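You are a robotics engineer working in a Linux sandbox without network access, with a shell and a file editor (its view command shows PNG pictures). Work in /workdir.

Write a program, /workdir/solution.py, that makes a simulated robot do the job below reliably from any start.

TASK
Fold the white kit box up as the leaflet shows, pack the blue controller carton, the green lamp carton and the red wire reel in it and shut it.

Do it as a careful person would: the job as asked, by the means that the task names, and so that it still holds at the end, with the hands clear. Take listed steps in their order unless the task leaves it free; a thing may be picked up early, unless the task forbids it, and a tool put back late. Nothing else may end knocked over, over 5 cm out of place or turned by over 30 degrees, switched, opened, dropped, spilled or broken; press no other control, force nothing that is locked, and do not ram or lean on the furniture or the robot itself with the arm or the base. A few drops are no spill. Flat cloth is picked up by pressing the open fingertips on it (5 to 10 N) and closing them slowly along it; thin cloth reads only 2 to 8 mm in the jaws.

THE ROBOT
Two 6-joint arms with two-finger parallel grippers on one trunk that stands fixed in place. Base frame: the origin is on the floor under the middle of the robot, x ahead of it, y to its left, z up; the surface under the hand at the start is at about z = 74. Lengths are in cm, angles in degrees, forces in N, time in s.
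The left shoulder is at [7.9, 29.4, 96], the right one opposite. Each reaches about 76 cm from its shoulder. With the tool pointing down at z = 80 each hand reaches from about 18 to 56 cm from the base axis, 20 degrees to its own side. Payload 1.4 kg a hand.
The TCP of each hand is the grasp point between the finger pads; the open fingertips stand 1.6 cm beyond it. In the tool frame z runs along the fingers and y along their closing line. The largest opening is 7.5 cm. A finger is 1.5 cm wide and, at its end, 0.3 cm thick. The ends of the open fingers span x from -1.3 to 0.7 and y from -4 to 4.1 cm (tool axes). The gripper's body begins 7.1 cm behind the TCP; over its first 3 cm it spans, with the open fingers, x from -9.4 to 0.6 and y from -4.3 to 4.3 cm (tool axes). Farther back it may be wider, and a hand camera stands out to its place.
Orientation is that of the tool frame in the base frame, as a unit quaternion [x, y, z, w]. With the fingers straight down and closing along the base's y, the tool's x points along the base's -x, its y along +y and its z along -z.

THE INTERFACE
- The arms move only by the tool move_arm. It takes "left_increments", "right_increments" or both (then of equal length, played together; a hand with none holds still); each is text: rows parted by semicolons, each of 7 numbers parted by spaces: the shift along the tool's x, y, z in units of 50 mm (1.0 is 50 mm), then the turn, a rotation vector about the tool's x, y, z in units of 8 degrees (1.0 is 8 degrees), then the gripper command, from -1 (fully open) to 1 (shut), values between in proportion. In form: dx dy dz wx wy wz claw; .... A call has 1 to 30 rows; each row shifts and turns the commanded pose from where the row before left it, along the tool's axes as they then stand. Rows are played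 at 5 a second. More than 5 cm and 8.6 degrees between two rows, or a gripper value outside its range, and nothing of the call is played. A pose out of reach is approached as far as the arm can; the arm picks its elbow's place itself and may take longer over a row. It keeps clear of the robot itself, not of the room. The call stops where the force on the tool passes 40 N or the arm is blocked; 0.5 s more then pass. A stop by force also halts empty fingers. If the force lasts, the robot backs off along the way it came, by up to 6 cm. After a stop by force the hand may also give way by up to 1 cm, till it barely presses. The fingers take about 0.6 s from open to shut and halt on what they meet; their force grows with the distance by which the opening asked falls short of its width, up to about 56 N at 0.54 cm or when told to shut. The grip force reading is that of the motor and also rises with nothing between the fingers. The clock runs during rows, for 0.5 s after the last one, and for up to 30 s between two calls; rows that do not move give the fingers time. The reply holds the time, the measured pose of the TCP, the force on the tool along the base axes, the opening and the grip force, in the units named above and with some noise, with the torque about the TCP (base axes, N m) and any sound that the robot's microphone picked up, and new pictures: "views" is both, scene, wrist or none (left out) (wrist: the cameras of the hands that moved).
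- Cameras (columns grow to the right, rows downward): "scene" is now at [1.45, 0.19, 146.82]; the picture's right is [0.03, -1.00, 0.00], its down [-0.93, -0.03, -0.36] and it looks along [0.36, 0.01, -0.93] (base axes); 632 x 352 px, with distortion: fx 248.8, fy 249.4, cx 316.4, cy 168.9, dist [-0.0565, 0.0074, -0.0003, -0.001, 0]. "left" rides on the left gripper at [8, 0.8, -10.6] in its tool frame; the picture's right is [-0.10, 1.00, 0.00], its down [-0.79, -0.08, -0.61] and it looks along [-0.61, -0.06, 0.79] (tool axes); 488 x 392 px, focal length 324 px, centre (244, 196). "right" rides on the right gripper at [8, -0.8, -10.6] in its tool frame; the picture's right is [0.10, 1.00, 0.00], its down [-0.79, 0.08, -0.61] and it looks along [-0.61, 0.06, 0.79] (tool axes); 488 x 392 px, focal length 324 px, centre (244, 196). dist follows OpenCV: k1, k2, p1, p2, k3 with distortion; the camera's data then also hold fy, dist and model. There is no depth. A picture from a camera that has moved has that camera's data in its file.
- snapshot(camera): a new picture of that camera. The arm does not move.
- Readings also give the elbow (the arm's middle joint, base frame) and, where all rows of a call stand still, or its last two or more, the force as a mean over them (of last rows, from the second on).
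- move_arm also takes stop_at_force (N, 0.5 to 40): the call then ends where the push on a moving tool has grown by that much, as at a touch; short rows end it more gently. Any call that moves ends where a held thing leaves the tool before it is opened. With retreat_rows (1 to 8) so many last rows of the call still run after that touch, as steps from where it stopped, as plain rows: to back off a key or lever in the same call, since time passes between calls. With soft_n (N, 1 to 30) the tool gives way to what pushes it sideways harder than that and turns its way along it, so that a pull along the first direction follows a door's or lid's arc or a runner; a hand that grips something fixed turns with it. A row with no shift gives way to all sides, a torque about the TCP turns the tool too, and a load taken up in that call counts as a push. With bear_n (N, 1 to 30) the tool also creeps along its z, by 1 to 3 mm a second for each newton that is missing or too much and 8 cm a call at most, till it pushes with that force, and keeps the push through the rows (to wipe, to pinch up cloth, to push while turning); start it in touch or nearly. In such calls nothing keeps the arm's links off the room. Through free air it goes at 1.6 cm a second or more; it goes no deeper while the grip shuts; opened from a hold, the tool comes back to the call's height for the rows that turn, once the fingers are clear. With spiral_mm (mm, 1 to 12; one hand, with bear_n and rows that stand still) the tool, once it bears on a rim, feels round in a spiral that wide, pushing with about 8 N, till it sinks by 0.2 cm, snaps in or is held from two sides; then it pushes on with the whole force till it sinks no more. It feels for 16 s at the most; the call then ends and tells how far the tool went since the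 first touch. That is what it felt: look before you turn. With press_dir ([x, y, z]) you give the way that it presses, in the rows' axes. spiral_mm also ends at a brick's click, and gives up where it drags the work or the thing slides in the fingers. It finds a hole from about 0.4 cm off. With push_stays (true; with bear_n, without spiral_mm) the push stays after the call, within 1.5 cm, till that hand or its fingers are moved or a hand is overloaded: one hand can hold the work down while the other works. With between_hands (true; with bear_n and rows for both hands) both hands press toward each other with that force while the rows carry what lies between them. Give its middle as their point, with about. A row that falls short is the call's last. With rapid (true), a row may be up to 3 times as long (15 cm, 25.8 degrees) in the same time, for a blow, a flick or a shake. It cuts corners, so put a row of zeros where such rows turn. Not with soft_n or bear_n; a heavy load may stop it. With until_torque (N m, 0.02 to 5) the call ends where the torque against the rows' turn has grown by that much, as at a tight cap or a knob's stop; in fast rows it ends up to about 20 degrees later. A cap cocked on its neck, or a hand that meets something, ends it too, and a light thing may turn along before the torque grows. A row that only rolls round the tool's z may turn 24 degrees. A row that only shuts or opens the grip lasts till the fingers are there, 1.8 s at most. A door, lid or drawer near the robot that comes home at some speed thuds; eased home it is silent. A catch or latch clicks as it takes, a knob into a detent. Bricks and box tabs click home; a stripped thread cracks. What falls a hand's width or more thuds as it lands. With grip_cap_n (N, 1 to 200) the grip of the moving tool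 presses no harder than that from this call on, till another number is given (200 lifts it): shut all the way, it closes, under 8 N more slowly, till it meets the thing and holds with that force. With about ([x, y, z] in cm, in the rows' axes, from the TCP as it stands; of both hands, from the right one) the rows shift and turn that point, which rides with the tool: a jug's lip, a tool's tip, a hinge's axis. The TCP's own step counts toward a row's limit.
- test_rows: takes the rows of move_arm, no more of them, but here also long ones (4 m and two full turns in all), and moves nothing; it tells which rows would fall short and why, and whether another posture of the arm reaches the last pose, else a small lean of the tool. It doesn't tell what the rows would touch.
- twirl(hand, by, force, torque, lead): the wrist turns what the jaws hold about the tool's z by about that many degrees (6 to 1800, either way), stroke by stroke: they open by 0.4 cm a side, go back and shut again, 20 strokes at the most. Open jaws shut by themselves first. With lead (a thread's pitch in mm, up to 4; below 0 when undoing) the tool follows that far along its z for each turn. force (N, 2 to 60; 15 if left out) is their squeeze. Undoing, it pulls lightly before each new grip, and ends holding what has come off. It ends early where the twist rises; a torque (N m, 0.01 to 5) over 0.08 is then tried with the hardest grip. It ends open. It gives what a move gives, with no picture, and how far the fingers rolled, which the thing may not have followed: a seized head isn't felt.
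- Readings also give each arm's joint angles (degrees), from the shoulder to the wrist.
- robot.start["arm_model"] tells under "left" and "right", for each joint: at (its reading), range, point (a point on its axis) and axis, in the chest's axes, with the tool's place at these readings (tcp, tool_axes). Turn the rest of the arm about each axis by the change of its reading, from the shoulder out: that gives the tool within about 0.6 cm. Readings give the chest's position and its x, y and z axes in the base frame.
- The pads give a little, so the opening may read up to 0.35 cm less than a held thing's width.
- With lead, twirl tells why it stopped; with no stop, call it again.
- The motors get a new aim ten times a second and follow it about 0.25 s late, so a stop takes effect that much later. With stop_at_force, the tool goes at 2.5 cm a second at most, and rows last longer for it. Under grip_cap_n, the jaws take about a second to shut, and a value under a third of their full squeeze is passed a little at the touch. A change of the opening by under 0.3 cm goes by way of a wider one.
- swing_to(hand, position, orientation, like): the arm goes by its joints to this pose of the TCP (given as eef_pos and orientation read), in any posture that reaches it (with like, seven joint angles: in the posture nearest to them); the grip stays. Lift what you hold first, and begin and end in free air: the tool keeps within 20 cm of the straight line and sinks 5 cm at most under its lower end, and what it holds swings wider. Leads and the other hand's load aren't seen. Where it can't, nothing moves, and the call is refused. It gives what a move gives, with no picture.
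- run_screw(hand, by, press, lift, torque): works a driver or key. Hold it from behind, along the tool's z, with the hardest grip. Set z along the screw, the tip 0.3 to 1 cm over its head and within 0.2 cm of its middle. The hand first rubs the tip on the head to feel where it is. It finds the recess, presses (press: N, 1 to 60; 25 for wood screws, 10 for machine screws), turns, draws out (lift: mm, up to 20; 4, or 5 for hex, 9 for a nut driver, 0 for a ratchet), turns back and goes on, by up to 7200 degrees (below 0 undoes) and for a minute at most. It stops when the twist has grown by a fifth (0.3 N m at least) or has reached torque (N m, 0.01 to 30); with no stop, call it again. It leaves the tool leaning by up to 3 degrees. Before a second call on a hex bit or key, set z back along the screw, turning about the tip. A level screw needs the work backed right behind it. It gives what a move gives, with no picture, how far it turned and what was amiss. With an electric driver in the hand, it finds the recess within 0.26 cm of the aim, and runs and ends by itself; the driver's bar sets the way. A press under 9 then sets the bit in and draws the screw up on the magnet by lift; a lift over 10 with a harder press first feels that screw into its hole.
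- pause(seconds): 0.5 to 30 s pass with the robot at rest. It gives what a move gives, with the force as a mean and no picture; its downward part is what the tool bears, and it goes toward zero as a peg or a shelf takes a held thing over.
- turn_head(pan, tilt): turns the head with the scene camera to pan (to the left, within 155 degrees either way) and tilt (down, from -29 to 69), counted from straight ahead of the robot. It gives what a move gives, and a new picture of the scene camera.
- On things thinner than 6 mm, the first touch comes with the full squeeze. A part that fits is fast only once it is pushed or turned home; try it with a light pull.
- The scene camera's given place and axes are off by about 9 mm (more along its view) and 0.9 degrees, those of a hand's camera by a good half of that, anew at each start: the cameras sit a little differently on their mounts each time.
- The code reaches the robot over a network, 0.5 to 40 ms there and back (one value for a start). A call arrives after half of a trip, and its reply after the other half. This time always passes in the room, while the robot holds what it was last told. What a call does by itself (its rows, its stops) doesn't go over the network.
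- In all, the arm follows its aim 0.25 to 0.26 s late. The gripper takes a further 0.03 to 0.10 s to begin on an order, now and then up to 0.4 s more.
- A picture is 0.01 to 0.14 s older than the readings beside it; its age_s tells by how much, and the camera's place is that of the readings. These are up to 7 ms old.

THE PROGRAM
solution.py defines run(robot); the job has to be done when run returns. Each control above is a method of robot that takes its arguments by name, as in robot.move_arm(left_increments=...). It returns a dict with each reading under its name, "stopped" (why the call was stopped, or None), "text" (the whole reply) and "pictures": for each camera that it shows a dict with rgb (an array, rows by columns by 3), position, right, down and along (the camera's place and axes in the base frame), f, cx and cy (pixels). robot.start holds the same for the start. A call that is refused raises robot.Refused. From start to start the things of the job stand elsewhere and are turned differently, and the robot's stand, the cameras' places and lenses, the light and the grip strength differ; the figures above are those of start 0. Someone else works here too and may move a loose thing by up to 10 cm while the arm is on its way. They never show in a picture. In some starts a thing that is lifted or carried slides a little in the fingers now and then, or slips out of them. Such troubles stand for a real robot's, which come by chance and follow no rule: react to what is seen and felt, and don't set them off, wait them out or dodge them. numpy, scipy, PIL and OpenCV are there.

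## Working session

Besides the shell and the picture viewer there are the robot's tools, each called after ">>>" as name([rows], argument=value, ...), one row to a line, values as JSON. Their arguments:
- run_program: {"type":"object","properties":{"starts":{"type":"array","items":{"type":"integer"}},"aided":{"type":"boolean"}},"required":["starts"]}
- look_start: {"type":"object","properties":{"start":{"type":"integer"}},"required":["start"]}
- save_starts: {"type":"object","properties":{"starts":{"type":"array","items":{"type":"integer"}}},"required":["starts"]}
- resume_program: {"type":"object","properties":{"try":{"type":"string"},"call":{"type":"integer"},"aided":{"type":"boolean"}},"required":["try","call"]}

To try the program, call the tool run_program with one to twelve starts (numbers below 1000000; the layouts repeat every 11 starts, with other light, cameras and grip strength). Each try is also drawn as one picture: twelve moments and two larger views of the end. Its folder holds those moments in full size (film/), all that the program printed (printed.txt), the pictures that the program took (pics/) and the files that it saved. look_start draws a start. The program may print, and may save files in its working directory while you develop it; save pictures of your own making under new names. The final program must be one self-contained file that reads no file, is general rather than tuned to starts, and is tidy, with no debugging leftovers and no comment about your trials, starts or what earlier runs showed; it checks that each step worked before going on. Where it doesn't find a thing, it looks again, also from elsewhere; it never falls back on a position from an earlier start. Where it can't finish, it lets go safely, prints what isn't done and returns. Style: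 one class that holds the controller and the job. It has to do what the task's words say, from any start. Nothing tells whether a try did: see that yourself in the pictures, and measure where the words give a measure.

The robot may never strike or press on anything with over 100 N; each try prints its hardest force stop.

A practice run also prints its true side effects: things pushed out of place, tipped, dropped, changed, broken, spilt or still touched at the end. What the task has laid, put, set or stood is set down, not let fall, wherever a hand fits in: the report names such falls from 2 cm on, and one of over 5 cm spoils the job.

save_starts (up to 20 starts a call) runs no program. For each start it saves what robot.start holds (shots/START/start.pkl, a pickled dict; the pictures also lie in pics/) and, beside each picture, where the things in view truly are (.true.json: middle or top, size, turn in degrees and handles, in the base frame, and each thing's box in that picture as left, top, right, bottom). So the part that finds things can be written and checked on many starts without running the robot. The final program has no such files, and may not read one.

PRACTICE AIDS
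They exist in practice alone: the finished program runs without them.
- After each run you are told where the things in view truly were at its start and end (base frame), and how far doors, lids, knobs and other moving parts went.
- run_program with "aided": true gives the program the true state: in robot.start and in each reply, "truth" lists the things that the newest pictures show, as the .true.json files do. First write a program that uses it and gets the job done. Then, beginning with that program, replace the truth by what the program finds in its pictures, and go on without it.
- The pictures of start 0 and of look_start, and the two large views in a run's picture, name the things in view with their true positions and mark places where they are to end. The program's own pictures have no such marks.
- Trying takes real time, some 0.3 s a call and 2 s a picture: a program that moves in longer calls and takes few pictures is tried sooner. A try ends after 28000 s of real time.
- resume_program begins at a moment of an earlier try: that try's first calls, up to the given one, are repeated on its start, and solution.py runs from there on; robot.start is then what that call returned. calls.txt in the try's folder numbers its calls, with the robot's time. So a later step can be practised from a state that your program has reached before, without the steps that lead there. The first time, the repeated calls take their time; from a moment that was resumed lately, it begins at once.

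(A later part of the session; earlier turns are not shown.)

>>> run_program(starts=[60,61,62,63,64,65,66,67,68,69,70,71], aided=true)

```text
start 60: the program ran to its end; ended at 1485 s after 922 calls; force stops 1, the hardest at 40 N; side effects: none; picture: runs/084_start60/film.png
truly, at the start (base frame, cm): white kit box middle [43.0, 6.1, 74.1], turned -113.0 degrees; blue controller carton middle [37.4, 38.9, 74.9], turned 71.0 degrees; white kit box inside top [43.1, 6.0, 74.3], turned -113.0 degrees; green lamp carton middle [31.7, -10.3, 74.9], turned 168.0 degrees; red wire reel middle [46.1, -22.6, 74.9], turned -59.0 degrees; white kit box right side middle [38.6, -4.3, 74.1], turned to -0.0 degrees (shut 90.0, open 0.0); white kit box right front ear middle [30.1, -0.7, 74.1], turned to -0.0 degrees (shut 90.0, open 0.0); white kit box left front ear middle [38.8, 20.0, 74.1], turned to -0.0 degrees (shut 90.0, open 0.0); white kit box right back ear middle [47.1, -7.8, 74.1], turned to 0.0 degrees (shut 90.0, open 0.0); white kit box inner wall middle [29.2, 11.9, 74.1], turned to -0.0 degrees (shut 90.0, open 0.0); white kit box wall top middle [31.8, 10.8, 74.1], turned to -0.0 degrees (shut 90.0, open 0.0); white kit box front wall middle [34.4, 9.7, 74.1], turned to -0.0 degrees (shut 90.0, open 0.0); white kit box left side middle [47.3, 16.4, 74.1], turned to -0.0 degrees (shut 90.0, open 0.0); white kit box back wall middle [51.5, 2.5, 74.1], turned to -0.0 degrees (shut 90.0, open 0.0); white kit box right lid wing middle [55.9, -10.3, 74.1], turned to 0.0 degrees (shut 90.0, open 0.0); white kit box left back ear middle [55.8, 12.9, 74.1], turned to 0.0 degrees (shut 90.0, open 0.0)
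truly, at the end (base frame, cm): white kit box middle [36.0, 1.9, 74.1], turned -179.0 degrees; blue controller carton middle [39.7, 1.5, 75.2], turned -89.0 degrees; white kit box inside top [36.0, 1.8, 74.3], turned -179.0 degrees; green lamp carton middle [32.8, 4.1, 75.2], turned -178.0 degrees; red wire reel middle [32.5, -1.2, 75.2], turned 40.0 degrees; white kit box wall top middle [35.9, 8.3, 79.3], turned to 83.8 degrees (shut 90.0, open 0.0); white kit box front wall middle [35.9, 8.6, 76.7], turned to 89.5 degrees (shut 90.0, open 0.0); white kit box inner wall middle [35.9, 7.9, 76.8], turned to 95.4 degrees (shut 90.0, open 0.0); white kit box lid flap middle [35.9, 7.5, 76.8], turned to 85.7 degrees (shut 90.0, open 0.0); white kit box back wall middle [36.1, -4.8, 76.7], turned to 87.6 degrees (shut 90.0, open 0.0); white kit box right back ear middle [30.3, -4.5, 76.7], turned to 89.4 degrees (shut 90.0, open 0.0); white kit box lid middle [36.0, 1.2, 79.1], turned to 94.0 degrees (shut 90.0, open 0.0); white kit box left back ear middle [41.9, -4.3, 76.7], turned to 89.5 degrees (shut 90.0, open 0.0); white kit box right side middle [27.3, 1.8, 76.7], turned to 89.6 degrees (shut 90.0, open 0.0); white kit box right lid wing middle [27.9, 1.3, 77.2], turned to 92.9 degrees (shut 90.0, open 0.0); white kit box left side middle [44.7, 2.1, 76.7], turned to 89.8 degrees (shut 90.0, open 0.0)
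truly, parts that move: white kit box right side turns from 90 (shut) to 0 (open) degrees: -0 at the start, -0 to 150.1 on the way, 89.6 at the end; white kit box right front ear turns from 90 (shut) to 0 (open) degrees: -0 at the start, -41.5 to 159.1 on the way, 89.6 at the end; white kit box left front ear turns from 90 (shut) to 0 (open) degrees: -0 at the start, -33 to 155.3 on the way, 89.6 at the end; white kit box right back ear turns from 90 (shut) to 0 (open) degrees: 0 at the start, -41.4 to 159.6 on the way, 89.4 at the end; white kit box inner wall turns from 90 (shut) to 0 (open) degrees: -0 at the start, -0 to 108.9 on the way, 95.4 at the end; white kit box wall top turns from 90 (shut) to 0 (open) degrees: -0 at the start, -0.2 to 87.7 on the way, 83.8 at the end; white kit box front wall turns from 90 (shut) to 0 (open) degrees: -0 at the start, -0.3 to 91.3 on the way, 89.5 at the end; white kit box left side turns from 90 (shut) to 0 (open) degrees: -0 at the start, -0 to 148.2 on the way, 89.8 at the end

start 61: the program ran to its end; ended at 1468 s after 927 calls; force stops 0; side effects: none; picture: runs/084_start61/film.png
truly, at the start (base frame, cm): white kit box middle [40.4, -2.8, 74.1], turned -69.0 degrees; blue controller carton middle [35.5, 17.3, 74.9], turned 165.0 degrees; white kit box inside top [40.6, -2.7, 74.3], turned -69.0 degrees; green lamp carton middle [49.6, -23.9, 74.9], turned -169.0 degrees; red wire reel middle [25.4, -31.4, 74.9], turned -29.0 degrees; white kit box left front ear middle [27.7, 4.3, 74.1], turned to -0.0 degrees (shut 90.0, open 0.0); white kit box right front ear middle [35.8, -16.6, 74.1], turned to -0.0 degrees (shut 90.0, open 0.0); white kit box left side middle [36.4, 7.7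, 74.1], turned to -0.0 degrees (shut 90.0, open 0.0); white kit box front wall middle [31.8, -6.1, 74.1], turned to -0.0 degrees (shut 90.0, open 0.0); white kit box wall top middle [29.1, -7.1, 74.1], turned to -0.0 degrees (shut 90.0, open 0.0); white kit box right side middle [44.4, -13.3, 74.1], turned to -0.0 degrees (shut 90.0, open 0.0); white kit box inner wall middle [26.4, -8.2, 74.1], turned to -0.0 degrees (shut 90.0, open 0.0); white kit box left back ear middle [44.9, 11.0, 74.1], turned to 0.0 degrees (shut 90.0, open 0.0); white kit box right back ear middle [53.0, -9.9, 74.1], turned to 0.0 degrees (shut 90.0, open 0.0); white kit box back wall middle [49.0, 0.5, 74.1], turned to -0.0 degrees (shut 90.0, open 0.0); white kit box left lid wing middle [53.8, 13.2, 74.1], turned to 0.0 degrees (shut 90.0, open 0.0)
truly, at the end (base frame, cm): white kit box middle [36.9, 2.3, 74.1], turned -179.0 degrees; blue controller carton middle [40.7, 1.5, 75.2], turned 92.0 degrees; white kit box inside top [36.9, 2.1, 74.3], turned -179.0 degrees; green lamp carton middle [33.6, 4.2, 75.2], turned -177.0 degrees; red wire reel middle [33.8, -0.7, 75.2], turned 169.0 degrees; white kit box wall top middle [36.7, 8.6, 79.3], turned to 87.4 degrees (shut 90.0, open 0.0); white kit box front wall middle [36.7, 8.9, 76.7], turned to 89.4 degrees (shut 90.0, open 0.0); white kit box inner wall middle [36.7, 8.2, 76.8], turned to 91.8 degrees (shut 90.0, open 0.0); white kit box lid flap middle [36.8, 7.8, 77.0], turned to 86.5 degrees (shut 90.0, open 0.0); white kit box back wall middle [37.1, -4.5, 76.7], turned to 87.6 degrees (shut 90.0, open 0.0); white kit box right back ear middle [31.2, -4.2, 76.7], turned to 89.4 degrees (shut 90.0, open 0.0); white kit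 box lid middle [36.9, 1.6, 79.2], turned to 93.2 degrees (shut 90.0, open 0.0); white kit box left back ear middle [42.9, -3.9, 76.7], turned to 89.4 degrees (shut 90.0, open 0.0); white kit box right side middle [28.2, 2.1, 76.7], turned to 89.7 degrees (shut 90.0, open 0.0); white kit box right lid wing middle [28.8, 1.6, 77.3], turned to 92.2 degrees (shut 90.0, open 0.0); white kit box left lid wing middle [45.0, 2.0, 77.3], turned to 92.5 degrees (shut 90.0, open 0.0)
truly, parts that move: white kit box left front ear turns from 90 (shut) to 0 (open) degrees: -0 at the start, -50.6 to 153 on the way, 89.6 at the end; white kit box right front ear turns from 90 (shut) to 0 (open) degrees: -0 at the start, -45.8 to 159.1 on the way, 89.6 at the end; white kit box left side turns from 90 (shut) to 0 (open) degrees: -0 at the start, -0 to 152.6 on the way, 89.6 at the end; white kit box front wall turns from 90 (shut) to 0 (open) degrees: -0 at the start, -1.8 to 90.7 on the way, 89.4 at the end; white kit box wall top turns from 90 (shut) to 0 (open) degrees: -0 at the start, -0.4 to 97.1 on the way, 87.4 at the end; white kit box right side turns from 90 (shut) to 0 (open) degrees: -0 at the start, -0 to 151.4 on the way, 89.7 at the end; white kit box inner wall turns from 90 (shut) to 0 (open) degrees: -0 at the start, -0 to 107.5 on the way, 91.8 at the end; white kit box left back ear turns from 90 (shut) to 0 (open) degrees: 0 at the start, -50.6 to 156.1 on the way, 89.4 at the end

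start 62: the program ran to its end; ended at 1915 s after 1204 calls; force stops 0; side effects: none; picture: runs/084_start62/film.png
truly, at the start (base frame, cm): white kit box middle [49.0, -3.1, 74.1], turned -178.0 degrees; blue controller carton middle [34.0, 22.0, 74.9], turned 58.0 degrees; white kit box inside top [49.0, -3.2, 74.3], turned -178.0 degrees; green lamp carton middle [30.5, -11.0, 74.9], turned 61.0 degrees; red wire reel middle [38.3, -33.2, 74.9], turned 127.0 degrees; white kit box right front ear middle [37.6, 5.9, 74.1], turned to -0.0 degrees (shut 90.0, open 0.0); white kit box right side middle [37.8, -3.4, 74.1], turned to -0.0 degrees (shut 90.0, open 0.0); white kit box right back ear middle [38.1, -12.6, 74.1], turned to 0.0 degrees (shut 90.0, open 0.0); white kit box right lid wing middle [39.4, -21.6, 74.1], turned to 0.0 degrees (shut 90.0, open 0.0); white kit box front wall middle [48.8, 6.1, 74.1], turned to -0.0 degrees (shut 90.0, open 0.0); white kit box wall top middle [48.7, 9.0, 74.1], turned to -0.0 degrees (shut 90.0, open 0.0); white kit box inner wall middle [48.6, 11.9, 74.1], turned to -0.0 degrees (shut 90.0, open 0.0); white kit box back wall middle [49.3, -12.3, 74.1], turned to -0.0 degrees (shut 90.0, open 0.0); white kit box lid middle [49.5, -21.0, 74.1], turned to -0.0 degrees (shut 90.0, open 0.0); white kit box lid flap middle [49.7, -29.2, 74.1], turned to 0.0 degrees (shut 90.0, open 0.0); white kit box left front ear middle [60.0, 6.5, 74.1], turned to -0.0 degrees (shut 90.0, open 0.0)
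truly, at the end (base frame, cm): white kit box middle [35.1, 2.3, 74.1], turned -179.0 degrees; blue controller carton middle [38.8, 1.7, 75.2], turned -88.0 degrees; white kit box inside top [35.1, 2.1, 74.3], turned -179.0 degrees; green lamp carton middle [32.2, 4.6, 75.2], turned 1.0 degrees; red wire reel middle [31.4, -0.3, 75.2], turned -116.0 degrees; white kit box lid middle [35.3, -7.3, 84.2], turned to 42.1 degrees (shut 90.0, open 0.0); white kit box wall top middle [34.9, 8.6, 79.3], turned to 82.7 degrees (shut 90.0, open 0.0); white kit box lid flap middle [35.2, -5.0, 91.0], turned to 71.4 degrees (shut 90.0, open 0.0); white kit box front wall middle [34.9, 9.0, 76.7], turned to 89.5 degrees (shut 90.0, open 0.0); white kit box inner wall middle [34.9, 8.3, 76.8], turned to 96.4 degrees (shut 90.0, open 0.0); white kit box right lid wing middle [27.0, -5.6, 84.5], turned to 87.7 degrees (shut 90.0, open 0.0); white kit box left lid wing middle [43.5, -5.2, 84.5], turned to 87.8 degrees (shut 90.0, open 0.0); white kit box back wall middle [35.2, -6.0, 76.1], turned to 50.5 degrees (shut 90.0, open 0.0); white kit box right back ear middle [29.4, -4.2, 76.7], turned to 88.7 degrees (shut 90.0, open 0.0); white kit box left back ear middle [41.0, -4.0, 76.7], turned to 87.6 degrees (shut 90.0, open 0.0); white kit box right side middle [26.4, 2.1, 76.7], turned to 89.7 degrees (shut 90.0, open 0.0)
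truly, parts that move: white kit box right front ear turns from 90 (shut) to 0 (open) degrees: -0 at the start, -53.9 to 159.3 on the way, 89.6 at the end; white kit box right side turns from 90 (shut) to 0 (open) degrees: -0 at the start, -0 to 153.5 on the way, 89.7 at the end; white kit box right back ear turns from 90 (shut) to 0 (open) degrees: 0 at the start, -53.9 to 159.5 on the way, 88.7 at the end; white kit box right lid wing turns from 90 (shut) to 0 (open) degrees: 0 at the start, 0 to 164.7 on the way, 87.7 at the end; white kit box front wall turns from 90 (shut) to 0 (open) degrees: -0 at the start, -0.2 to 91.1 on the way, 89.5 at the end; white kit box wall top turns from 90 (shut) to 0 (open) degrees: -0 at the start, -1.3 to 86.3 on the way, 82.7 at the end; white kit box inner wall turns from 90 (shut) to 0 (open) degrees: -0 at the start, -0 to 108.4 on the way, 96.4 at the end; white kit box back wall turns from 90 (shut) to 0 (open) degrees: -0 at the start, -1.3 to 90.6 on the way, 50.5 at the end
FAILED the right hand is held back

start 63: the program ran to its end; ended at 1645 s after 1042 calls; force stops 2, the hardest at 40 N; side effects: none; picture: runs/084_start63/film.png
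truly, at the start (base frame, cm): white kit box middle [45.1, 12.5, 74.1], turned -46.0 degrees; blue controller carton middle [22.5, 1.0, 74.9], turned -106.0 degrees; white kit box inside top [45.2, 12.6, 74.3], turned -46.0 degrees; green lamp carton middle [50.6, -18.0, 74.9], turned 44.0 degrees; red wire reel middle [32.2, -11.6, 74.9], turned -117.0 degrees; white kit box left front ear middle [30.7, 14.2, 74.1], turned to -0.0 degrees (shut 90.0, open 0.0); white kit box left side middle [37.3, 20.6, 74.1], turned to -0.0 degrees (shut 90.0, open 0.0); white kit box front wall middle [38.4, 6.1, 74.1], turned to -0.0 degrees (shut 90.0, open 0.0); white kit box wall top middle [36.3, 4.1, 74.1], turned to -0.0 degrees (shut 90.0, open 0.0); white kit box inner wall middle [34.3, 2.2, 74.1], turned to -0.0 degrees (shut 90.0, open 0.0); white kit box left back ear middle [44.0, 27.0, 74.1], turned to 0.0 degrees (shut 90.0, open 0.0); white kit box back wall middle [51.8, 18.9, 74.1], turned to -0.0 degrees (shut 90.0, open 0.0); white kit box right front ear middle [46.1, -2.0, 74.1], turned to -0.0 degrees (shut 90.0, open 0.0); white kit box right side middle [52.8, 4.4, 74.1], turned to -0.0 degrees (shut 90.0, open 0.0); white kit box left lid wing middle [51.3, 32.4, 74.1], turned to 0.0 degrees (shut 90.0, open 0.0); white kit box right back ear middle [59.5, 10.8, 74.1], turned to 0.0 degrees (shut 90.0, open 0.0)
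truly, at the end (base frame, cm): white kit box middle [36.3, 3.0, 74.1], turned 180.0 degrees; blue controller carton middle [40.3, 2.4, 75.2], turned -90.0 degrees; white kit box inside top [36.3, 2.8, 74.3], turned 180.0 degrees; green lamp carton middle [33.1, 5.1, 75.2], turned -1.0 degrees; red wire reel middle [32.8, 0.3, 75.2], turned -50.0 degrees; white kit box wall top middle [36.4, 9.4, 79.3], turned to 86.9 degrees (shut 90.0, open 0.0); white kit box front wall middle [36.4, 9.7, 76.7], turned to 89.4 degrees (shut 90.0, open 0.0); white kit box inner wall middle [36.4, 9.0, 76.8], turned to 92.3 degrees (shut 90.0, open 0.0); white kit box lid flap middle [36.4, 8.5, 76.6], turned to 84.9 degrees (shut 90.0, open 0.0); white kit box back wall middle [36.3, -3.8, 76.7], turned to 87.7 degrees (shut 90.0, open 0.0); white kit box right back ear middle [30.5, -3.3, 76.7], turned to 89.5 degrees (shut 90.0, open 0.0); white kit box lid middle [36.3, 2.3, 79.0], turned to 94.8 degrees (shut 90.0, open 0.0); white kit box right side middle [27.7, 3.0, 76.7], turned to 89.9 degrees (shut 90.0, open 0.0); white kit box left back ear middle [42.1, -3.4, 76.7], turned to 89.5 degrees (shut 90.0, open 0.0); white kit box left side middle [45.0, 3.0, 76.7], turned to 90.0 degrees (shut 90.0, open 0.0); white kit box left lid wing middle [44.4, 2.5, 77.1], turned to 93.2 degrees (shut 90.0, open 0.0)
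truly, parts that move: white kit box left front ear turns from 90 (shut) to 0 (open) degrees: -0 at the start, -70.1 to 155.1 on the way, 89.6 at the end; white kit box left side turns from 90 (shut) to 0 (open) degrees: -0 at the start, -0 to 158.4 on the way, 90 at the end; white kit box front wall turns from 90 (shut) to 0 (open) degrees: -0 at the start, -0.2 to 90.6 on the way, 89.4 at the end; white kit box wall top turns from 90 (shut) to 0 (open) degrees: -0 at the start, -0.1 to 97.5 on the way, 86.9 at the end; white kit box inner wall turns from 90 (shut) to 0 (open) degrees: -0 at the start, -0 to 104.1 on the way, 92.3 at the end; white kit box left back ear turns from 90 (shut) to 0 (open) degrees: 0 at the start, -70.1 to 156.2 on the way, 89.5 at the end; white kit box back wall turns from 90 (shut) to 0 (open) degrees: -0 at the start, -0.9 to 90.5 on the way, 87.7 at the end; white kit box right front ear turns from 90 (shut) to 0 (open) degrees: -0 at the start, -47.8 to 159.4 on the way, 89.6 at the end

start 64: the program ran to its end; ended at 1427 s after 900 calls; force stops 1, the hardest at 40 N; side effects: none; picture: runs/084_start64/film.png
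truly, at the start (base frame, cm): white kit box middle [52.8, -9.4, 74.1], turned -26.0 degrees; blue controller carton middle [35.3, 11.2, 74.9], turned 138.0 degrees; white kit box inside top [52.9, -9.2, 74.3], turned -26.0 degrees; green lamp carton middle [34.2, 0.1, 74.9], turned 168.0 degrees; red wire reel middle [30.2, -31.0, 74.9], turned 76.0 degrees; white kit box left front ear middle [38.6, -12.7, 74.1], turned to -0.0 degrees (shut 90.0, open 0.0); white kit box left side middle [42.7, -4.4, 74.1], turned to -0.0 degrees (shut 90.0, open 0.0); white kit box inner wall middle [46.1, -22.8, 74.1], turned to -0.0 degrees (shut 90.0, open 0.0); white kit box wall top middle [47.4, -20.2, 74.1], turned to -0.0 degrees (shut 90.0, open 0.0); white kit box left back ear middle [46.8, 3.8, 74.1], turned to 0.0 degrees (shut 90.0, open 0.0); white kit box front wall middle [48.7, -17.6, 74.1], turned to -0.0 degrees (shut 90.0, open 0.0); white kit box left lid wing middle [51.8, 11.5, 74.1], turned to 0.0 degrees (shut 90.0, open 0.0); white kit box right front ear middle [58.7, -22.6, 74.1], turned to -0.0 degrees (shut 90.0, open 0.0); white kit box back wall middle [56.9, -1.1, 74.1], turned to -0.0 degrees (shut 90.0, open 0.0); white kit box right side middle [62.8, -14.3, 74.1], turned to -0.0 degrees (shut 90.0, open 0.0); white kit box lid middle [60.8, 6.7, 74.1], turned to -0.0 degrees (shut 90.0, open 0.0)
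truly, at the end (base frame, cm): white kit box middle [35.4, 2.4, 74.1], turned 180.0 degrees; blue controller carton middle [39.3, 2.0, 75.2], turned 90.0 degrees; white kit box inside top [35.4, 2.3, 74.3], turned 180.0 degrees; green lamp carton middle [32.1, 4.7, 75.2], turned -180.0 degrees; red wire reel middle [32.2, -0.7, 75.2], turned -173.0 degrees; white kit box wall top middle [35.5, 8.8, 79.3], turned to 80.8 degrees (shut 90.0, open 0.0); white kit box front wall middle [35.5, 9.1, 76.7], turned to 89.5 degrees (shut 90.0, open 0.0); white kit box inner wall middle [35.5, 8.4, 76.8], turned to 98.3 degrees (shut 90.0, open 0.0); white kit box lid flap middle [35.5, 8.0, 76.6], turned to 85.0 degrees (shut 90.0, open 0.0); white kit box back wall middle [35.4, -4.3, 76.7], turned to 87.7 degrees (shut 90.0, open 0.0); white kit box right back ear middle [29.6, -3.9, 76.7], turned to 89.5 degrees (shut 90.0, open 0.0); white kit box left back ear middle [41.2, -3.9, 76.7], turned to 89.5 degrees (shut 90.0, open 0.0); white kit box lid middle [35.4, 1.7, 79.0], turned to 94.8 degrees (shut 90.0, open 0.0); white kit box right side middle [26.8, 2.5, 76.7], turned to 89.8 degrees (shut 90.0, open 0.0); white kit box right lid wing middle [27.4, 2.0, 77.1], turned to 93.5 degrees (shut 90.0, open 0.0); white kit box left side middle [44.1, 2.4, 76.7], turned to 89.8 degrees (shut 90.0, open 0.0)
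truly, parts that move: white kit box left front ear turns from 90 (shut) to 0 (open) degrees: -0 at the start, -36.9 to 154.4 on the way, 89.6 at the end; white kit box left side turns from 90 (shut) to 0 (open) degrees: -0 at the start, -0 to 149.1 on the way, 89.8 at the end; white kit box inner wall turns from 90 (shut) to 0 (open) degrees: -0 at the start, -0 to 109 on the way, 98.3 at the end; white kit box wall top turns from 90 (shut) to 0 (open) degrees: -0 at the start, -0.7 to 88.7 on the way, 80.8 at the end; white kit box left back ear turns from 90 (shut) to 0 (open) degrees: 0 at the start, -36.9 to 156.3 on the way, 89.5 at the end; white kit box front wall turns from 90 (shut) to 0 (open) degrees: -0 at the start, -1.6 to 91 on the way, 89.5 at the end; white kit box left lid wing turns from 90 (shut) to 0 (open) degrees: 0 at the start, 0 to 165.8 on the way, 94.5 at the end; white kit box right front ear turns from 90 (shut) to 0 (open) degrees: -0 at the start, -48.5 to 159.4 on the way, 89.6 at the end

start 65: the program ran to its end; ended at 1526 s after 996 calls; force stops 1, the hardest at 40 N; side effects: none; picture: runs/084_start65/film.png
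truly, at the start (base frame, cm): white kit box middle [41.7, -10.6, 74.1], turned -49.0 degrees; blue controller carton middle [23.9, 26.0, 74.9], turned -136.0 degrees; white kit box inside top [41.8, -10.5, 74.3], turned -49.0 degrees; green lamp carton middle [31.7, -44.0, 74.9], turned -171.0 degrees; red wire reel middle [43.5, -38.0, 74.9], turned -107.0 degrees; white kit box left side middle [34.4, -2.1, 74.1], turned to -0.0 degrees (shut 90.0, open 0.0); white kit box left front ear middle [27.4, -8.1, 74.1], turned to -0.0 degrees (shut 90.0, open 0.0); white kit box left back ear middle [41.4, 3.9, 74.1], turned to 0.0 degrees (shut 90.0, open 0.0); white kit box inner wall middle [30.3, -20.3, 74.1], turned to -0.0 degrees (shut 90.0, open 0.0); white kit box front wall middle [34.7, -16.6, 74.1], turned to -0.0 degrees (shut 90.0, open 0.0); white kit box wall top middle [32.5, -18.5, 74.1], turned to -0.0 degrees (shut 90.0, open 0.0); white kit box back wall middle [48.7, -4.6, 74.1], turned to -0.0 degrees (shut 90.0, open 0.0); white kit box left lid wing middle [48.9, 8.9, 74.1], turned to 0.0 degrees (shut 90.0, open 0.0); white kit box right front ear middle [41.9, -25.1, 74.1], turned to -0.0 degrees (shut 90.0, open 0.0); white kit box lid middle [55.3, 1.0, 74.1], turned to -0.0 degrees (shut 90.0, open 0.0); white kit box right side middle [49.0, -19.1, 74.1], turned to -0.0 degrees (shut 90.0, open 0.0)
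truly, at the end (base frame, cm): white kit box middle [36.1, 2.2, 74.1], turned 179.0 degrees; blue controller carton middle [39.9, 1.8, 75.2], turned 90.0 degrees; white kit box inside top [36.1, 2.0, 74.3], turned 179.0 degrees; green lamp carton middle [32.9, 4.8, 75.2], turned 180.0 degrees; red wire reel middle [32.8, -1.0, 75.2], turned -6.0 degrees; white kit box wall top middle [36.2, 8.6, 79.3], turned to 81.2 degrees (shut 90.0, open 0.0); white kit box front wall middle [36.2, 8.9, 76.7], turned to 89.5 degrees (shut 90.0, open 0.0); white kit box inner wall middle [36.2, 8.2, 76.8], turned to 97.9 degrees (shut 90.0, open 0.0); white kit box lid flap middle [36.2, 7.7, 77.0], turned to 86.6 degrees (shut 90.0, open 0.0); white kit box back wall middle [36.0, -4.6, 76.7], turned to 87.6 degrees (shut 90.0, open 0.0); white kit box right back ear middle [30.2, -4.1, 76.7], turned to 89.4 degrees (shut 90.0, open 0.0); white kit box lid middle [36.1, 1.5, 79.2], turned to 93.2 degrees (shut 90.0, open 0.0); white kit box right side middle [27.4, 2.3, 76.7], turned to 89.6 degrees (shut 90.0, open 0.0); white kit box right lid wing middle [28.0, 1.8, 77.3], turned to 92.1 degrees (shut 90.0, open 0.0); white kit box left back ear middle [41.8, -4.2, 76.7], turned to 89.5 degrees (shut 90.0, open 0.0); white kit box left lid wing middle [44.2, 1.7, 77.3], turned to 94.1 degrees (shut 90.0, open 0.0)
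truly, parts that move: white kit box left side turns from 90 (shut) to 0 (open) degrees: -0 at the start, -0 to 154.3 on the way, 89.9 at the end; white kit box left front ear turns from 90 (shut) to 0 (open) degrees: -0 at the start, -56.5 to 158 on the way, 89.6 at the end; white kit box left back ear turns from 90 (shut) to 0 (open) degrees: 0 at the start, -56.5 to 153.8 on the way, 89.5 at the end; white kit box inner wall turns from 90 (shut) to 0 (open) degrees: -0 at the start, -0 to 106.4 on the way, 97.9 at the end; white kit box front wall turns from 90 (shut) to 0 (open) degrees: -0 at the start, -3.7 to 90.7 on the way, 89.5 at the end; white kit box wall top turns from 90 (shut) to 0 (open) degrees: -0 at the start, -1 to 97.5 on the way, 81.2 at the end; white kit box back wall turns from 90 (shut) to 0 (open) degrees: -0 at the start, -2.7 to 90.5 on the way, 87.6 at the end; white kit box left lid wing turns from 90 (shut) to 0 (open) degrees: 0 at the start, 0 to 165.5 on the way, 94.1 at the end

start 66: the program ran to its end; ended at 1457 s after 923 calls; force stops 0; side effects: none; picture: runs/084_start66/film.png
truly, at the start (base frame, cm): white kit box middle [41.4, 5.3, 74.1], turned -72.0 degrees; blue controller carton middle [48.2, 29.4, 74.9], turned 101.0 degrees; white kit box inside top [41.6, 5.4, 74.3], turned -72.0 degrees; green lamp carton middle [53.8, -11.6, 74.9], turned 55.0 degrees; red wire reel middle [38.1, -16.1, 74.9], turned -119.0 degrees; white kit box left side middle [38.0, 16.0, 74.1], turned to -0.0 degrees (shut 90.0, open 0.0); white kit box left front ear middle [29.2, 13.2, 74.1], turned to -0.0 degrees (shut 90.0, open 0.0); white kit box left back ear middle [46.8, 18.8, 74.1], turned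 to 0.0 degrees (shut 90.0, open 0.0); white kit box front wall middle [32.6, 2.5, 74.1], turned to -0.0 degrees (shut 90.0, open 0.0); white kit box wall top middle [29.9, 1.7, 74.1], turned to -0.0 degrees (shut 90.0, open 0.0); white kit box back wall middle [50.2, 8.1, 74.1], turned to -0.0 degrees (shut 90.0, open 0.0); white kit box inner wall middle [27.1, 0.8, 74.1], turned to -0.0 degrees (shut 90.0, open 0.0); white kit box left lid wing middle [55.7, 20.4, 74.1], turned to 0.0 degrees (shut 90.0, open 0.0); white kit box lid middle [58.5, 10.7, 74.1], turned to -0.0 degrees (shut 90.0, open 0.0); white kit box right side middle [44.8, -5.4, 74.1], turned to -0.0 degrees (shut 90.0, open 0.0); white kit box right front ear middle [36.0, -8.2, 74.1], turned to -0.0 degrees (shut 90.0, open 0.0)
truly, at the end (base frame, cm): white kit box middle [35.9, 2.7, 74.1], turned -180.0 degrees; blue controller carton middle [39.7, 2.2, 75.2], turned 91.0 degrees; white kit box inside top [35.9, 2.6, 74.3], turned -180.0 degrees; green lamp carton middle [33.0, 5.1, 75.2], turned 0.0 degrees; red wire reel middle [32.2, -0.2, 75.2], turned -39.0 degrees; white kit box wall top middle [35.9, 9.1, 79.3], turned to 85.3 degrees (shut 90.0, open 0.0); white kit box front wall middle [35.9, 9.4, 76.7], turned to 89.5 degrees (shut 90.0, open 0.0); white kit box inner wall middle [35.9, 8.7, 76.8], turned to 93.8 degrees (shut 90.0, open 0.0); white kit box lid flap middle [35.9, 8.3, 76.8], turned to 85.9 degrees (shut 90.0, open 0.0); white kit box back wall middle [35.9, -4.0, 76.7], turned to 87.6 degrees (shut 90.0, open 0.0); white kit box right back ear middle [30.1, -3.6, 76.7], turned to 89.4 degrees (shut 90.0, open 0.0); white kit box lid middle [35.9, 2.0, 79.1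], turned to 93.9 degrees (shut 90.0, open 0.0); white kit box right side middle [27.2, 2.7, 76.7], turned to 89.6 degrees (shut 90.0, open 0.0); white kit box right lid wing middle [27.8, 2.3, 77.2], turned to 92.8 degrees (shut 90.0, open 0.0); white kit box left back ear middle [41.7, -3.6, 76.7], turned to 89.5 degrees (shut 90.0, open 0.0); white kit box left lid wing middle [44.0, 2.3, 77.2], turned to 92.5 degrees (shut 90.0, open 0.0)
truly, parts that move: white kit box left side turns from 90 (shut) to 0 (open) degrees: -0 at the start, -0 to 150.7 on the way, 89.9 at the end; white kit box left front ear turns from 90 (shut) to 0 (open) degrees: -0 at the start, -43.2 to 155.3 on the way, 89.6 at the end; white kit box left back ear turns from 90 (shut) to 0 (open) degrees: 0 at the start, -43.1 to 153.7 on the way, 89.5 at the end; white kit box front wall turns from 90 (shut) to 0 (open) degrees: -0 at the start, -0.3 to 90.8 on the way, 89.5 at the end; white kit box wall top turns from 90 (shut) to 0 (open) degrees: -0 at the start, -0.8 to 96.5 on the way, 85.3 at the end; white kit box back wall turns from 90 (shut) to 0 (open) degrees: -0 at the start, -1.3 to 90.5 on the way, 87.6 at the end; white kit box inner wall turns from 90 (shut) to 0 (open) degrees: -0 at the start, -0 to 105.4 on the way, 93.8 at the end; white kit box left lid wing turns from 90 (shut) to 0 (open) degrees: 0 at the start, 0 to 162.7 on the way, 92.5 at the end

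start 67: the program ran to its end; ended at 1597 s after 1048 calls; force stops 2, the hardest at 40 N; side effects: none; picture: runs/084_start67/film.png
truly, at the start (base frame, cm): white kit box middle [33.1, 9.7, 74.1], turned -116.0 degrees; blue controller carton middle [40.9, 30.2, 74.9], turned -129.0 degrees; white kit box inside top [33.2, 9.6, 74.3], turned -116.0 degrees; green lamp carton middle [27.9, -28.6, 74.9], turned 153.0 degrees; red wire reel middle [37.9, -25.3, 74.9], turned -120.0 degrees; white kit box left side middle [38.0, 19.8, 74.1], turned to -0.0 degrees (shut 90.0, open 0.0); white kit box left front ear middle [29.7, 23.8, 74.1], turned to -0.0 degrees (shut 90.0, open 0.0); white kit box left back ear middle [46.2, 15.8, 74.1], turned to 0.0 degrees (shut 90.0, open 0.0); white kit box front wall middle [24.8, 13.8, 74.1], turned to -0.0 degrees (shut 90.0, open 0.0); white kit box right back ear middle [36.4, -4.4, 74.1], turned to 0.0 degrees (shut 90.0, open 0.0); white kit box right lid wing middle [45.0, -7.4, 74.1], turned to 0.0 degrees (shut 90.0, open 0.0); white kit box wall top middle [22.2, 15.0, 74.1], turned to -0.0 degrees (shut 90.0, open 0.0); white kit box back wall middle [41.4, 5.7, 74.1], turned to -0.0 degrees (shut 90.0, open 0.0); white kit box inner wall middle [19.6, 16.3, 74.1], turned to -0.0 degrees (shut 90.0, open 0.0); white kit box right side middle [28.2, -0.4, 74.1], turned to -0.0 degrees (shut 90.0, open 0.0); white kit box left lid wing middle [53.9, 10.8, 74.1], turned to 0.0 degrees (shut 90.0, open 0.0)
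truly, at the end (base frame, cm): white kit box middle [36.7, 2.8, 74.1], turned 179.0 degrees; blue controller carton middle [40.7, 2.3, 75.2], turned 89.0 degrees; white kit box inside top [36.7, 2.6, 74.3], turned 179.0 degrees; green lamp carton middle [33.8, 5.1, 75.2], turned 179.0 degrees; red wire reel middle [33.0, 0.4, 75.2], turned -28.0 degrees; white kit box wall top middle [36.8, 9.2, 79.3], turned to 86.5 degrees (shut 90.0, open 0.0); white kit box front wall middle [36.8, 9.5, 76.7], turned to 89.4 degrees (shut 90.0, open 0.0); white kit box inner wall middle [36.8, 8.8, 76.8], turned to 92.7 degrees (shut 90.0, open 0.0); white kit box lid flap middle [36.8, 8.3, 76.9], turned to 86.3 degrees (shut 90.0, open 0.0); white kit box lid middle [36.7, 2.1, 79.1], turned to 93.5 degrees (shut 90.0, open 0.0); white kit box right side middle [28.1, 2.9, 76.7], turned to 90.9 degrees (shut 90.0, open 0.0); white kit box back wall middle [36.6, -4.0, 76.7], turned to 87.6 degrees (shut 90.0, open 0.0); white kit box right lid wing middle [28.6, 2.5, 77.2], turned to 93.0 degrees (shut 90.0, open 0.0); white kit box right back ear middle [30.9, -3.5, 76.7], turned to 89.5 degrees (shut 90.0, open 0.0); white kit box left back ear middle [42.5, -3.6, 76.7], turned to 89.4 degrees (shut 90.0, open 0.0); white kit box left lid wing middle [44.9, 2.2, 77.2], turned to 90.6 degrees (shut 90.0, open 0.0)
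truly, parts that move: white kit box left side turns from 90 (shut) to 0 (open) degrees: -0 at the start, -0 to 151.7 on the way, 89.6 at the end; white kit box left front ear turns from 90 (shut) to 0 (open) degrees: -0 at the start, -46.9 to 153.5 on the way, 89.6 at the end; white kit box left back ear turns from 90 (shut) to 0 (open) degrees: 0 at the start, -46.9 to 157.3 on the way, 89.4 at the end; white kit box front wall turns from 90 (shut) to 0 (open) degrees: -0 at the start, -0.3 to 90.8 on the way, 89.4 at the end; white kit box right back ear turns from 90 (shut) to 0 (open) degrees: 0 at the start, -59.7 to 159.3 on the way, 89.5 at the end; white kit box right lid wing turns from 90 (shut) to 0 (open) degrees: 0 at the start, 0 to 162.9 on the way, 93 at the end; white kit box wall top turns from 90 (shut) to 0 (open) degrees: -0 at the start, -0 to 97.2 on the way, 86.5 at the end; white kit box back wall turns from 90 (shut) to 0 (open) degrees: -0 at the start, -0.6 to 90.5 on the way, 87.6 at the end

start 68: the program ran to its end; ended at 1541 s after 980 calls; force stops 1, the hardest at 40 N; side effects: none; picture: runs/084_start68/film.png
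truly, at the start (base frame, cm): white kit box middle [37.2, 7.1, 74.1], turned -94.0 degrees; blue controller carton middle [22.4, 28.5, 74.9], turned -149.0 degrees; white kit box inside top [37.4, 7.1, 74.3], turned -94.0 degrees; green lamp carton middle [21.4, -28.6, 74.9], turned -104.0 degrees; red wire reel middle [54.5, -27.0, 74.9], turned -81.0 degrees; white kit box front wall middle [28.0, 7.7, 74.1], turned to -0.0 degrees (shut 90.0, open 0.0); white kit box wall top middle [25.1, 7.8, 74.1], turned to -0.0 degrees (shut 90.0, open 0.0); white kit box right front ear middle [27.3, -3.5, 74.1], turned to -0.0 degrees (shut 90.0, open 0.0); white kit box right side middle [36.5, -4.1, 74.1], turned to -0.0 degrees (shut 90.0, open 0.0); white kit box inner wall middle [22.3, 8.0, 74.1], turned to -0.0 degrees (shut 90.0, open 0.0); white kit box left front ear middle [28.7, 18.8, 74.1], turned to -0.0 degrees (shut 90.0, open 0.0); white kit box left side middle [37.9, 18.3, 74.1], turned to -0.0 degrees (shut 90.0, open 0.0); white kit box back wall middle [46.4, 6.5, 74.1], turned to -0.0 degrees (shut 90.0, open 0.0); white kit box right back ear middle [45.7, -4.7, 74.1], turned to 0.0 degrees (shut 90.0, open 0.0); white kit box left back ear middle [47.1, 17.7, 74.1], turned to 0.0 degrees (shut 90.0, open 0.0); white kit box lid middle [55.1, 6.0, 74.1], turned to -0.0 degrees (shut 90.0, open 0.0)
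truly, at the end (base frame, cm): white kit box middle [35.4, 2.3, 74.1], turned -179.0 degrees; blue controller carton middle [39.1, 1.9, 75.2], turned 91.0 degrees; white kit box inside top [35.4, 2.2, 74.3], turned -179.0 degrees; green lamp carton middle [32.2, 4.3, 75.2], turned -179.0 degrees; red wire reel middle [31.7, -0.6, 75.2], turned -63.0 degrees; white kit box wall top middle [35.2, 8.7, 79.3], turned to 85.1 degrees (shut 90.0, open 0.0); white kit box front wall middle [35.2, 9.0, 76.7], turned to 89.5 degrees (shut 90.0, open 0.0); white kit box inner wall middle [35.2, 8.3, 76.8], turned to 94.0 degrees (shut 90.0, open 0.0); white kit box lid flap middle [35.3, 7.8, 76.7], turned to 85.5 degrees (shut 90.0, open 0.0); white kit box back wall middle [35.5, -4.4, 76.7], turned to 87.6 degrees (shut 90.0, open 0.0); white kit box right back ear middle [29.6, -4.1, 76.7], turned to 89.5 degrees (shut 90.0, open 0.0); white kit box lid middle [35.4, 1.6, 79.0], turned to 94.3 degrees (shut 90.0, open 0.0); white kit box right side middle [26.7, 2.2, 76.7], turned to 89.7 degrees (shut 90.0, open 0.0); white kit box left back ear middle [41.3, -3.9, 76.7], turned to 89.5 degrees (shut 90.0, open 0.0); white kit box right lid wing middle [27.2, 1.7, 77.1], turned to 90.3 degrees (shut 90.0, open 0.0); white kit box left side middle [44.0, 2.5, 76.7], turned to 89.7 degrees (shut 90.0, open 0.0)
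truly, parts that move: white kit box front wall turns from 90 (shut) to 0 (open) degrees: -0 at the start, -0.3 to 90.6 on the way, 89.5 at the end; white kit box wall top turns from 90 (shut) to 0 (open) degrees: -0 at the start, -0.3 to 97.5 on the way, 85.1 at the end; white kit box right front ear turns from 90 (shut) to 0 (open) degrees: -0 at the start, -54.4 to 159.1 on the way, 89.6 at the end; white kit box right side turns from 90 (shut) to 0 (open) degrees: -0 at the start, -0 to 153.8 on the way, 89.7 at the end; white kit box inner wall turns from 90 (shut) to 0 (open) degrees: -0 at the start, -0 to 109.5 on the way, 94 at the end; white kit box left front ear turns from 90 (shut) to 0 (open) degrees: -0 at the start, -49.1 to 156.7 on the way, 89.6 at the end; white kit box left side turns from 90 (shut) to 0 (open) degrees: -0 at the start, -0 to 152.3 on the way, 89.7 at the end; white kit box back wall turns from 90 (shut) to 0 (open) degrees: -0 at the start, -1.5 to 90.5 on the way, 87.6 at the end

start 69: the program ran to its end; ended at 1522 s after 985 calls; force stops 0; side effects: none; picture: runs/084_start69/film.png
truly, at the start (base frame, cm): white kit box middle [40.3, 4.3, 74.1], turned -65.0 degrees; blue controller carton middle [36.7, 26.3, 74.9], turned -105.0 degrees; white kit box inside top [40.5, 4.4, 74.3], turned -65.0 degrees; green lamp carton middle [39.8, -20.7, 74.9], turned -94.0 degrees; red wire reel middle [55.1, -15.4, 74.9], turned -40.0 degrees; white kit box left front ear middle [27.2, 10.6, 74.1], turned to -0.0 degrees (shut 90.0, open 0.0); white kit box left side middle [35.6, 14.5, 74.1], turned to -0.0 degrees (shut 90.0, open 0.0); white kit box front wall middle [32.0, 0.5, 74.1], turned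 to -0.0 degrees (shut 90.0, open 0.0); white kit box wall top middle [29.3, -0.8, 74.1], turned to -0.0 degrees (shut 90.0, open 0.0); white kit box left back ear middle [44.0, 18.3, 74.1], turned to 0.0 degrees (shut 90.0, open 0.0); white kit box inner wall middle [26.8, -1.9, 74.1], turned to -0.0 degrees (shut 90.0, open 0.0); white kit box back wall middle [48.7, 8.2, 74.1], turned to -0.0 degrees (shut 90.0, open 0.0); white kit box right front ear middle [36.6, -9.7, 74.1], turned to -0.0 degrees (shut 90.0, open 0.0); white kit box right side middle [45.0, -5.9, 74.1], turned to -0.0 degrees (shut 90.0, open 0.0); white kit box left lid wing middle [52.7, 21.1, 74.1], turned to 0.0 degrees (shut 90.0, open 0.0); white kit box lid middle [56.6, 11.8, 74.1], turned to -0.0 degrees (shut 90.0, open 0.0)
truly, at the end (base frame, cm): white kit box middle [36.4, 2.2, 74.1], turned -179.0 degrees; blue controller carton middle [40.3, 1.9, 75.2], turned 91.0 degrees; white kit box inside top [36.4, 2.1, 74.3], turned -179.0 degrees; green lamp carton middle [33.1, 4.5, 75.2], turned -179.0 degrees; red wire reel middle [33.1, -0.8, 75.2], turned 153.0 degrees; white kit box wall top middle [36.3, 8.6, 79.3], turned to 83.6 degrees (shut 90.0, open 0.0); white kit box front wall middle [36.3, 8.9, 76.7], turned to 89.5 degrees (shut 90.0, open 0.0); white kit box inner wall middle [36.3, 8.2, 76.8], turned to 95.5 degrees (shut 90.0, open 0.0); white kit box lid flap middle [36.3, 7.8, 76.6], turned to 84.8 degrees (shut 90.0, open 0.0); white kit box back wall middle [36.4, -4.5, 76.7], turned to 87.7 degrees (shut 90.0, open 0.0); white kit box right back ear middle [30.6, -4.2, 76.7], turned to 89.5 degrees (shut 90.0, open 0.0); white kit box lid middle [36.4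, 1.5, 79.0], turned to 95.0 degrees (shut 90.0, open 0.0); white kit box left back ear middle [42.2, -4.0, 76.7], turned to 89.5 degrees (shut 90.0, open 0.0); white kit box right side middle [27.7, 2.1, 76.7], turned to 89.7 degrees (shut 90.0, open 0.0); white kit box right lid wing middle [28.3, 1.6, 77.1], turned to 92.4 degrees (shut 90.0, open 0.0); white kit box left side middle [45.0, 2.3, 76.7], turned to 89.9 degrees (shut 90.0, open 0.0)
truly, parts that move: white kit box left front ear turns from 90 (shut) to 0 (open) degrees: -0 at the start, -28.9 to 155.6 on the way, 89.6 at the end; white kit box left side turns from 90 (shut) to 0 (open) degrees: -0 at the start, -0 to 147.2 on the way, 89.9 at the end; white kit box front wall turns from 90 (shut) to 0 (open) degrees: -0 at the start, -1.8 to 91.1 on the way, 89.5 at the end; white kit box wall top turns from 90 (shut) to 0 (open) degrees: -0 at the start, -0.7 to 86.4 on the way, 83.6 at the end; white kit box left back ear turns from 90 (shut) to 0 (open) degrees: 0 at the start, -28.8 to 157.1 on the way, 89.5 at the end; white kit box inner wall turns from 90 (shut) to 0 (open) degrees: -0 at the start, -0 to 108.4 on the way, 95.5 at the end; white kit box back wall turns from 90 (shut) to 0 (open) degrees: -0 at the start, -2.4 to 90.5 on the way, 87.7 at the end; white kit box right front ear turns from 90 (shut) to 0 (open) degrees: -0 at the start, -64.5 to 158.5 on the way, 89.6 at the end

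start 70: the program ran to its end; ended at 1516 s after 985 calls; force stops 2, the hardest at 40 N; side effects: none; picture: runs/084_start70/film.png
truly, at the start (base frame, cm): white kit box middle [42.5, 12.9, 74.1], turned -117.0 degrees; blue controller carton middle [47.0, 43.5, 74.9], turned 15.0 degrees; white kit box inside top [42.7, 12.9, 74.3], turned -117.0 degrees; green lamp carton middle [42.5, -18.1, 74.9], turned -95.0 degrees; red wire reel middle [56.6, -14.8, 74.9], turned 71.0 degrees; white kit box left front ear middle [39.4, 27.1, 74.1], turned to -0.0 degrees (shut 90.0, open 0.0); white kit box wall top middle [31.7, 18.4, 74.1], turned to -0.0 degrees (shut 90.0, open 0.0); white kit box inner wall middle [29.2, 19.7, 74.1], turned to -0.0 degrees (shut 90.0, open 0.0); white kit box front wall middle [34.3, 17.1, 74.1], turned to -0.0 degrees (shut 90.0, open 0.0); white kit box right front ear middle [29.2, 7.1, 74.1], turned to -0.0 degrees (shut 90.0, open 0.0); white kit box right side middle [37.5, 2.9, 74.1], turned to -0.0 degrees (shut 90.0, open 0.0); white kit box left side middle [47.6, 22.9, 74.1], turned to -0.0 degrees (shut 90.0, open 0.0); white kit box right back ear middle [45.7, -1.2, 74.1], turned to 0.0 degrees (shut 90.0, open 0.0); white kit box left back ear middle [55.8, 18.8, 74.1], turned to 0.0 degrees (shut 90.0, open 0.0); white kit box back wall middle [50.8, 8.8, 74.1], turned to -0.0 degrees (shut 90.0, open 0.0); white kit box right lid wing middle [54.2, -4.3, 74.1], turned to 0.0 degrees (shut 90.0, open 0.0)
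truly, at the end (base frame, cm): white kit box middle [36.0, 2.1, 74.1], turned -180.0 degrees; blue controller carton middle [39.8, 1.6, 75.2], turned -89.0 degrees; white kit box inside top [36.0, 1.9, 74.3], turned -180.0 degrees; green lamp carton middle [32.9, 4.5, 75.2], turned 180.0 degrees; red wire reel middle [32.3, -0.9, 75.2], turned -99.0 degrees; white kit box wall top middle [36.0, 8.4, 79.3], turned to 80.7 degrees (shut 90.0, open 0.0); white kit box front wall middle [36.0, 8.8, 76.7], turned to 89.5 degrees (shut 90.0, open 0.0); white kit box inner wall middle [36.0, 8.0, 76.8], turned to 98.4 degrees (shut 90.0, open 0.0); white kit box lid flap middle [36.0, 7.6, 76.5], turned to 84.6 degrees (shut 90.0, open 0.0); white kit box back wall middle [36.0, -4.7, 76.7], turned to 87.7 degrees (shut 90.0, open 0.0); white kit box right back ear middle [30.3, -4.3, 76.6], turned to 89.5 degrees (shut 90.0, open 0.0); white kit box lid middle [36.0, 1.4, 78.9], turned to 95.1 degrees (shut 90.0, open 0.0); white kit box right side middle [27.4, 2.0, 76.7], turned to 91.3 degrees (shut 90.0, open 0.0); white kit box left back ear middle [41.8, -4.3, 76.7], turned to 89.5 degrees (shut 90.0, open 0.0); white kit box right lid wing middle [27.9, 1.5, 77.0], turned to 92.6 degrees (shut 90.0, open 0.0); white kit box left side middle [44.6, 2.1, 76.7], turned to 89.8 degrees (shut 90.0, open 0.0)
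truly, parts that move: white kit box left front ear turns from 90 (shut) to 0 (open) degrees: -0 at the start, -31.6 to 154.9 on the way, 89.6 at the end; white kit box wall top turns from 90 (shut) to 0 (open) degrees: -0 at the start, -0.4 to 87.7 on the way, 80.7 at the end; white kit box inner wall turns from 90 (shut) to 0 (open) degrees: -0 at the start, -0 to 108.9 on the way, 98.4 at the end; white kit box front wall turns from 90 (shut) to 0 (open) degrees: -0 at the start, -0.3 to 91.2 on the way, 89.5 at the end; white kit box right front ear turns from 90 (shut) to 0 (open) degrees: -0 at the start, -67.3 to 158.6 on the way, 89.6 at the end; white kit box right side turns from 90 (shut) to 0 (open) degrees: -0 at the start, -0 to 157.5 on the way, 91.3 at the end; white kit box left side turns from 90 (shut) to 0 (open) degrees: -0 at the start, -0 to 147.8 on the way, 89.8 at the end; white kit box right back ear turns from 90 (shut) to 0 (open) degrees: 0 at the start, -67.2 to 158.9 on the way, 89.5 at the end

start 71: the program ran to its end; ended at 1454 s after 923 calls; force stops 2, the hardest at 40 N; side effects: none; picture: runs/084_start71/film.png
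truly, at the start (base frame, cm): white kit box middle [43.0, 6.1, 74.1], turned -113.0 degrees; blue controller carton middle [37.4, 38.9, 74.9], turned 71.0 degrees; white kit box inside top [43.1, 6.0, 74.3], turned -113.0 degrees; green lamp carton middle [31.7, -10.3, 74.9], turned 168.0 degrees; red wire reel middle [46.1, -22.6, 74.9], turned -59.0 degrees; white kit box left front ear middle [38.8, 20.0, 74.1], turned to -0.0 degrees (shut 90.0, open 0.0); white kit box right side middle [38.6, -4.3, 74.1], turned to -0.0 degrees (shut 90.0, open 0.0); white kit box right front ear middle [30.1, -0.7, 74.1], turned to -0.0 degrees (shut 90.0, open 0.0); white kit box wall top middle [31.8, 10.8, 74.1], turned to -0.0 degrees (shut 90.0, open 0.0); white kit box front wall middle [34.4, 9.7, 74.1], turned to -0.0 degrees (shut 90.0, open 0.0); white kit box inner wall middle [29.2, 11.9, 74.1], turned to -0.0 degrees (shut 90.0, open 0.0); white kit box left side middle [47.3, 16.4, 74.1], turned to -0.0 degrees (shut 90.0, open 0.0); white kit box right back ear middle [47.1, -7.8, 74.1], turned to 0.0 degrees (shut 90.0, open 0.0); white kit box back wall middle [51.5, 2.5, 74.1], turned to -0.0 degrees (shut 90.0, open 0.0); white kit box left back ear middle [55.8, 12.9, 74.1], turned to 0.0 degrees (shut 90.0, open 0.0); white kit box right lid wing middle [55.9, -10.3, 74.1], turned to 0.0 degrees (shut 90.0, open 0.0)
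truly, at the end (base frame, cm): white kit box middle [36.4, 2.7, 74.1], turned -179.0 degrees; blue controller carton middle [40.2, 2.1, 75.2], turned -89.0 degrees; white kit box inside top [36.4, 2.5, 74.3], turned -179.0 degrees; green lamp carton middle [33.2, 4.9, 75.2], turned -178.0 degrees; red wire reel middle [33.1, -0.4, 75.2], turned 38.0 degrees; white kit box wall top middle [36.2, 9.0, 79.3], turned to 82.8 degrees (shut 90.0, open 0.0); white kit box front wall middle [36.2, 9.4, 76.7], turned to 89.5 degrees (shut 90.0, open 0.0); white kit box inner wall middle [36.2, 8.7, 76.8], turned to 96.3 degrees (shut 90.0, open 0.0); white kit box lid flap middle [36.3, 8.2, 77.0], turned to 86.8 degrees (shut 90.0, open 0.0); white kit box right back ear middle [30.7, -3.8, 76.7], turned to 89.5 degrees (shut 90.0, open 0.0); white kit box back wall middle [36.6, -4.1, 76.7], turned to 87.6 degrees (shut 90.0, open 0.0); white kit box lid middle [36.4, 2.0, 79.2], turned to 93.0 degrees (shut 90.0, open 0.0); white kit box left back ear middle [42.3, -3.5, 76.7], turned to 89.6 degrees (shut 90.0, open 0.0); white kit box right side middle [27.7, 2.5, 76.7], turned to 89.7 degrees (shut 90.0, open 0.0); white kit box right lid wing middle [28.3, 2.1, 77.3], turned to 93.4 degrees (shut 90.0, open 0.0); white kit box left lid wing middle [44.4, 2.4, 77.3], turned to 95.7 degrees (shut 90.0, open 0.0)
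truly, parts that move: white kit box left front ear turns from 90 (shut) to 0 (open) degrees: -0 at the start, -33.6 to 154.3 on the way, 89.6 at the end; white kit box right side turns from 90 (shut) to 0 (open) degrees: -0 at the start, -0 to 157.9 on the way, 89.7 at the end; white kit box right front ear turns from 90 (shut) to 0 (open) degrees: -0 at the start, -68.3 to 159.8 on the way, 89.6 at the end; white kit box wall top turns from 90 (shut) to 0 (open) degrees: -0 at the start, -0.4 to 87.4 on the way, 82.8 at the end; white kit box front wall turns from 90 (shut) to 0 (open) degrees: -0 at the start, -10.7 to 91.1 on the way, 89.5 at the end; white kit box inner wall turns from 90 (shut) to 0 (open) degrees: -0 at the start, -0 to 108.7 on the way, 96.3 at the end; white kit box left side turns from 90 (shut) to 0 (open) degrees: -0 at the start, -0 to 148.3 on the way, 90.1 at the end; white kit box right back ear turns from 90 (shut) to 0 (open) degrees: 0 at the start, -68.2 to 159.2 on the way, 89.5 at the end
```

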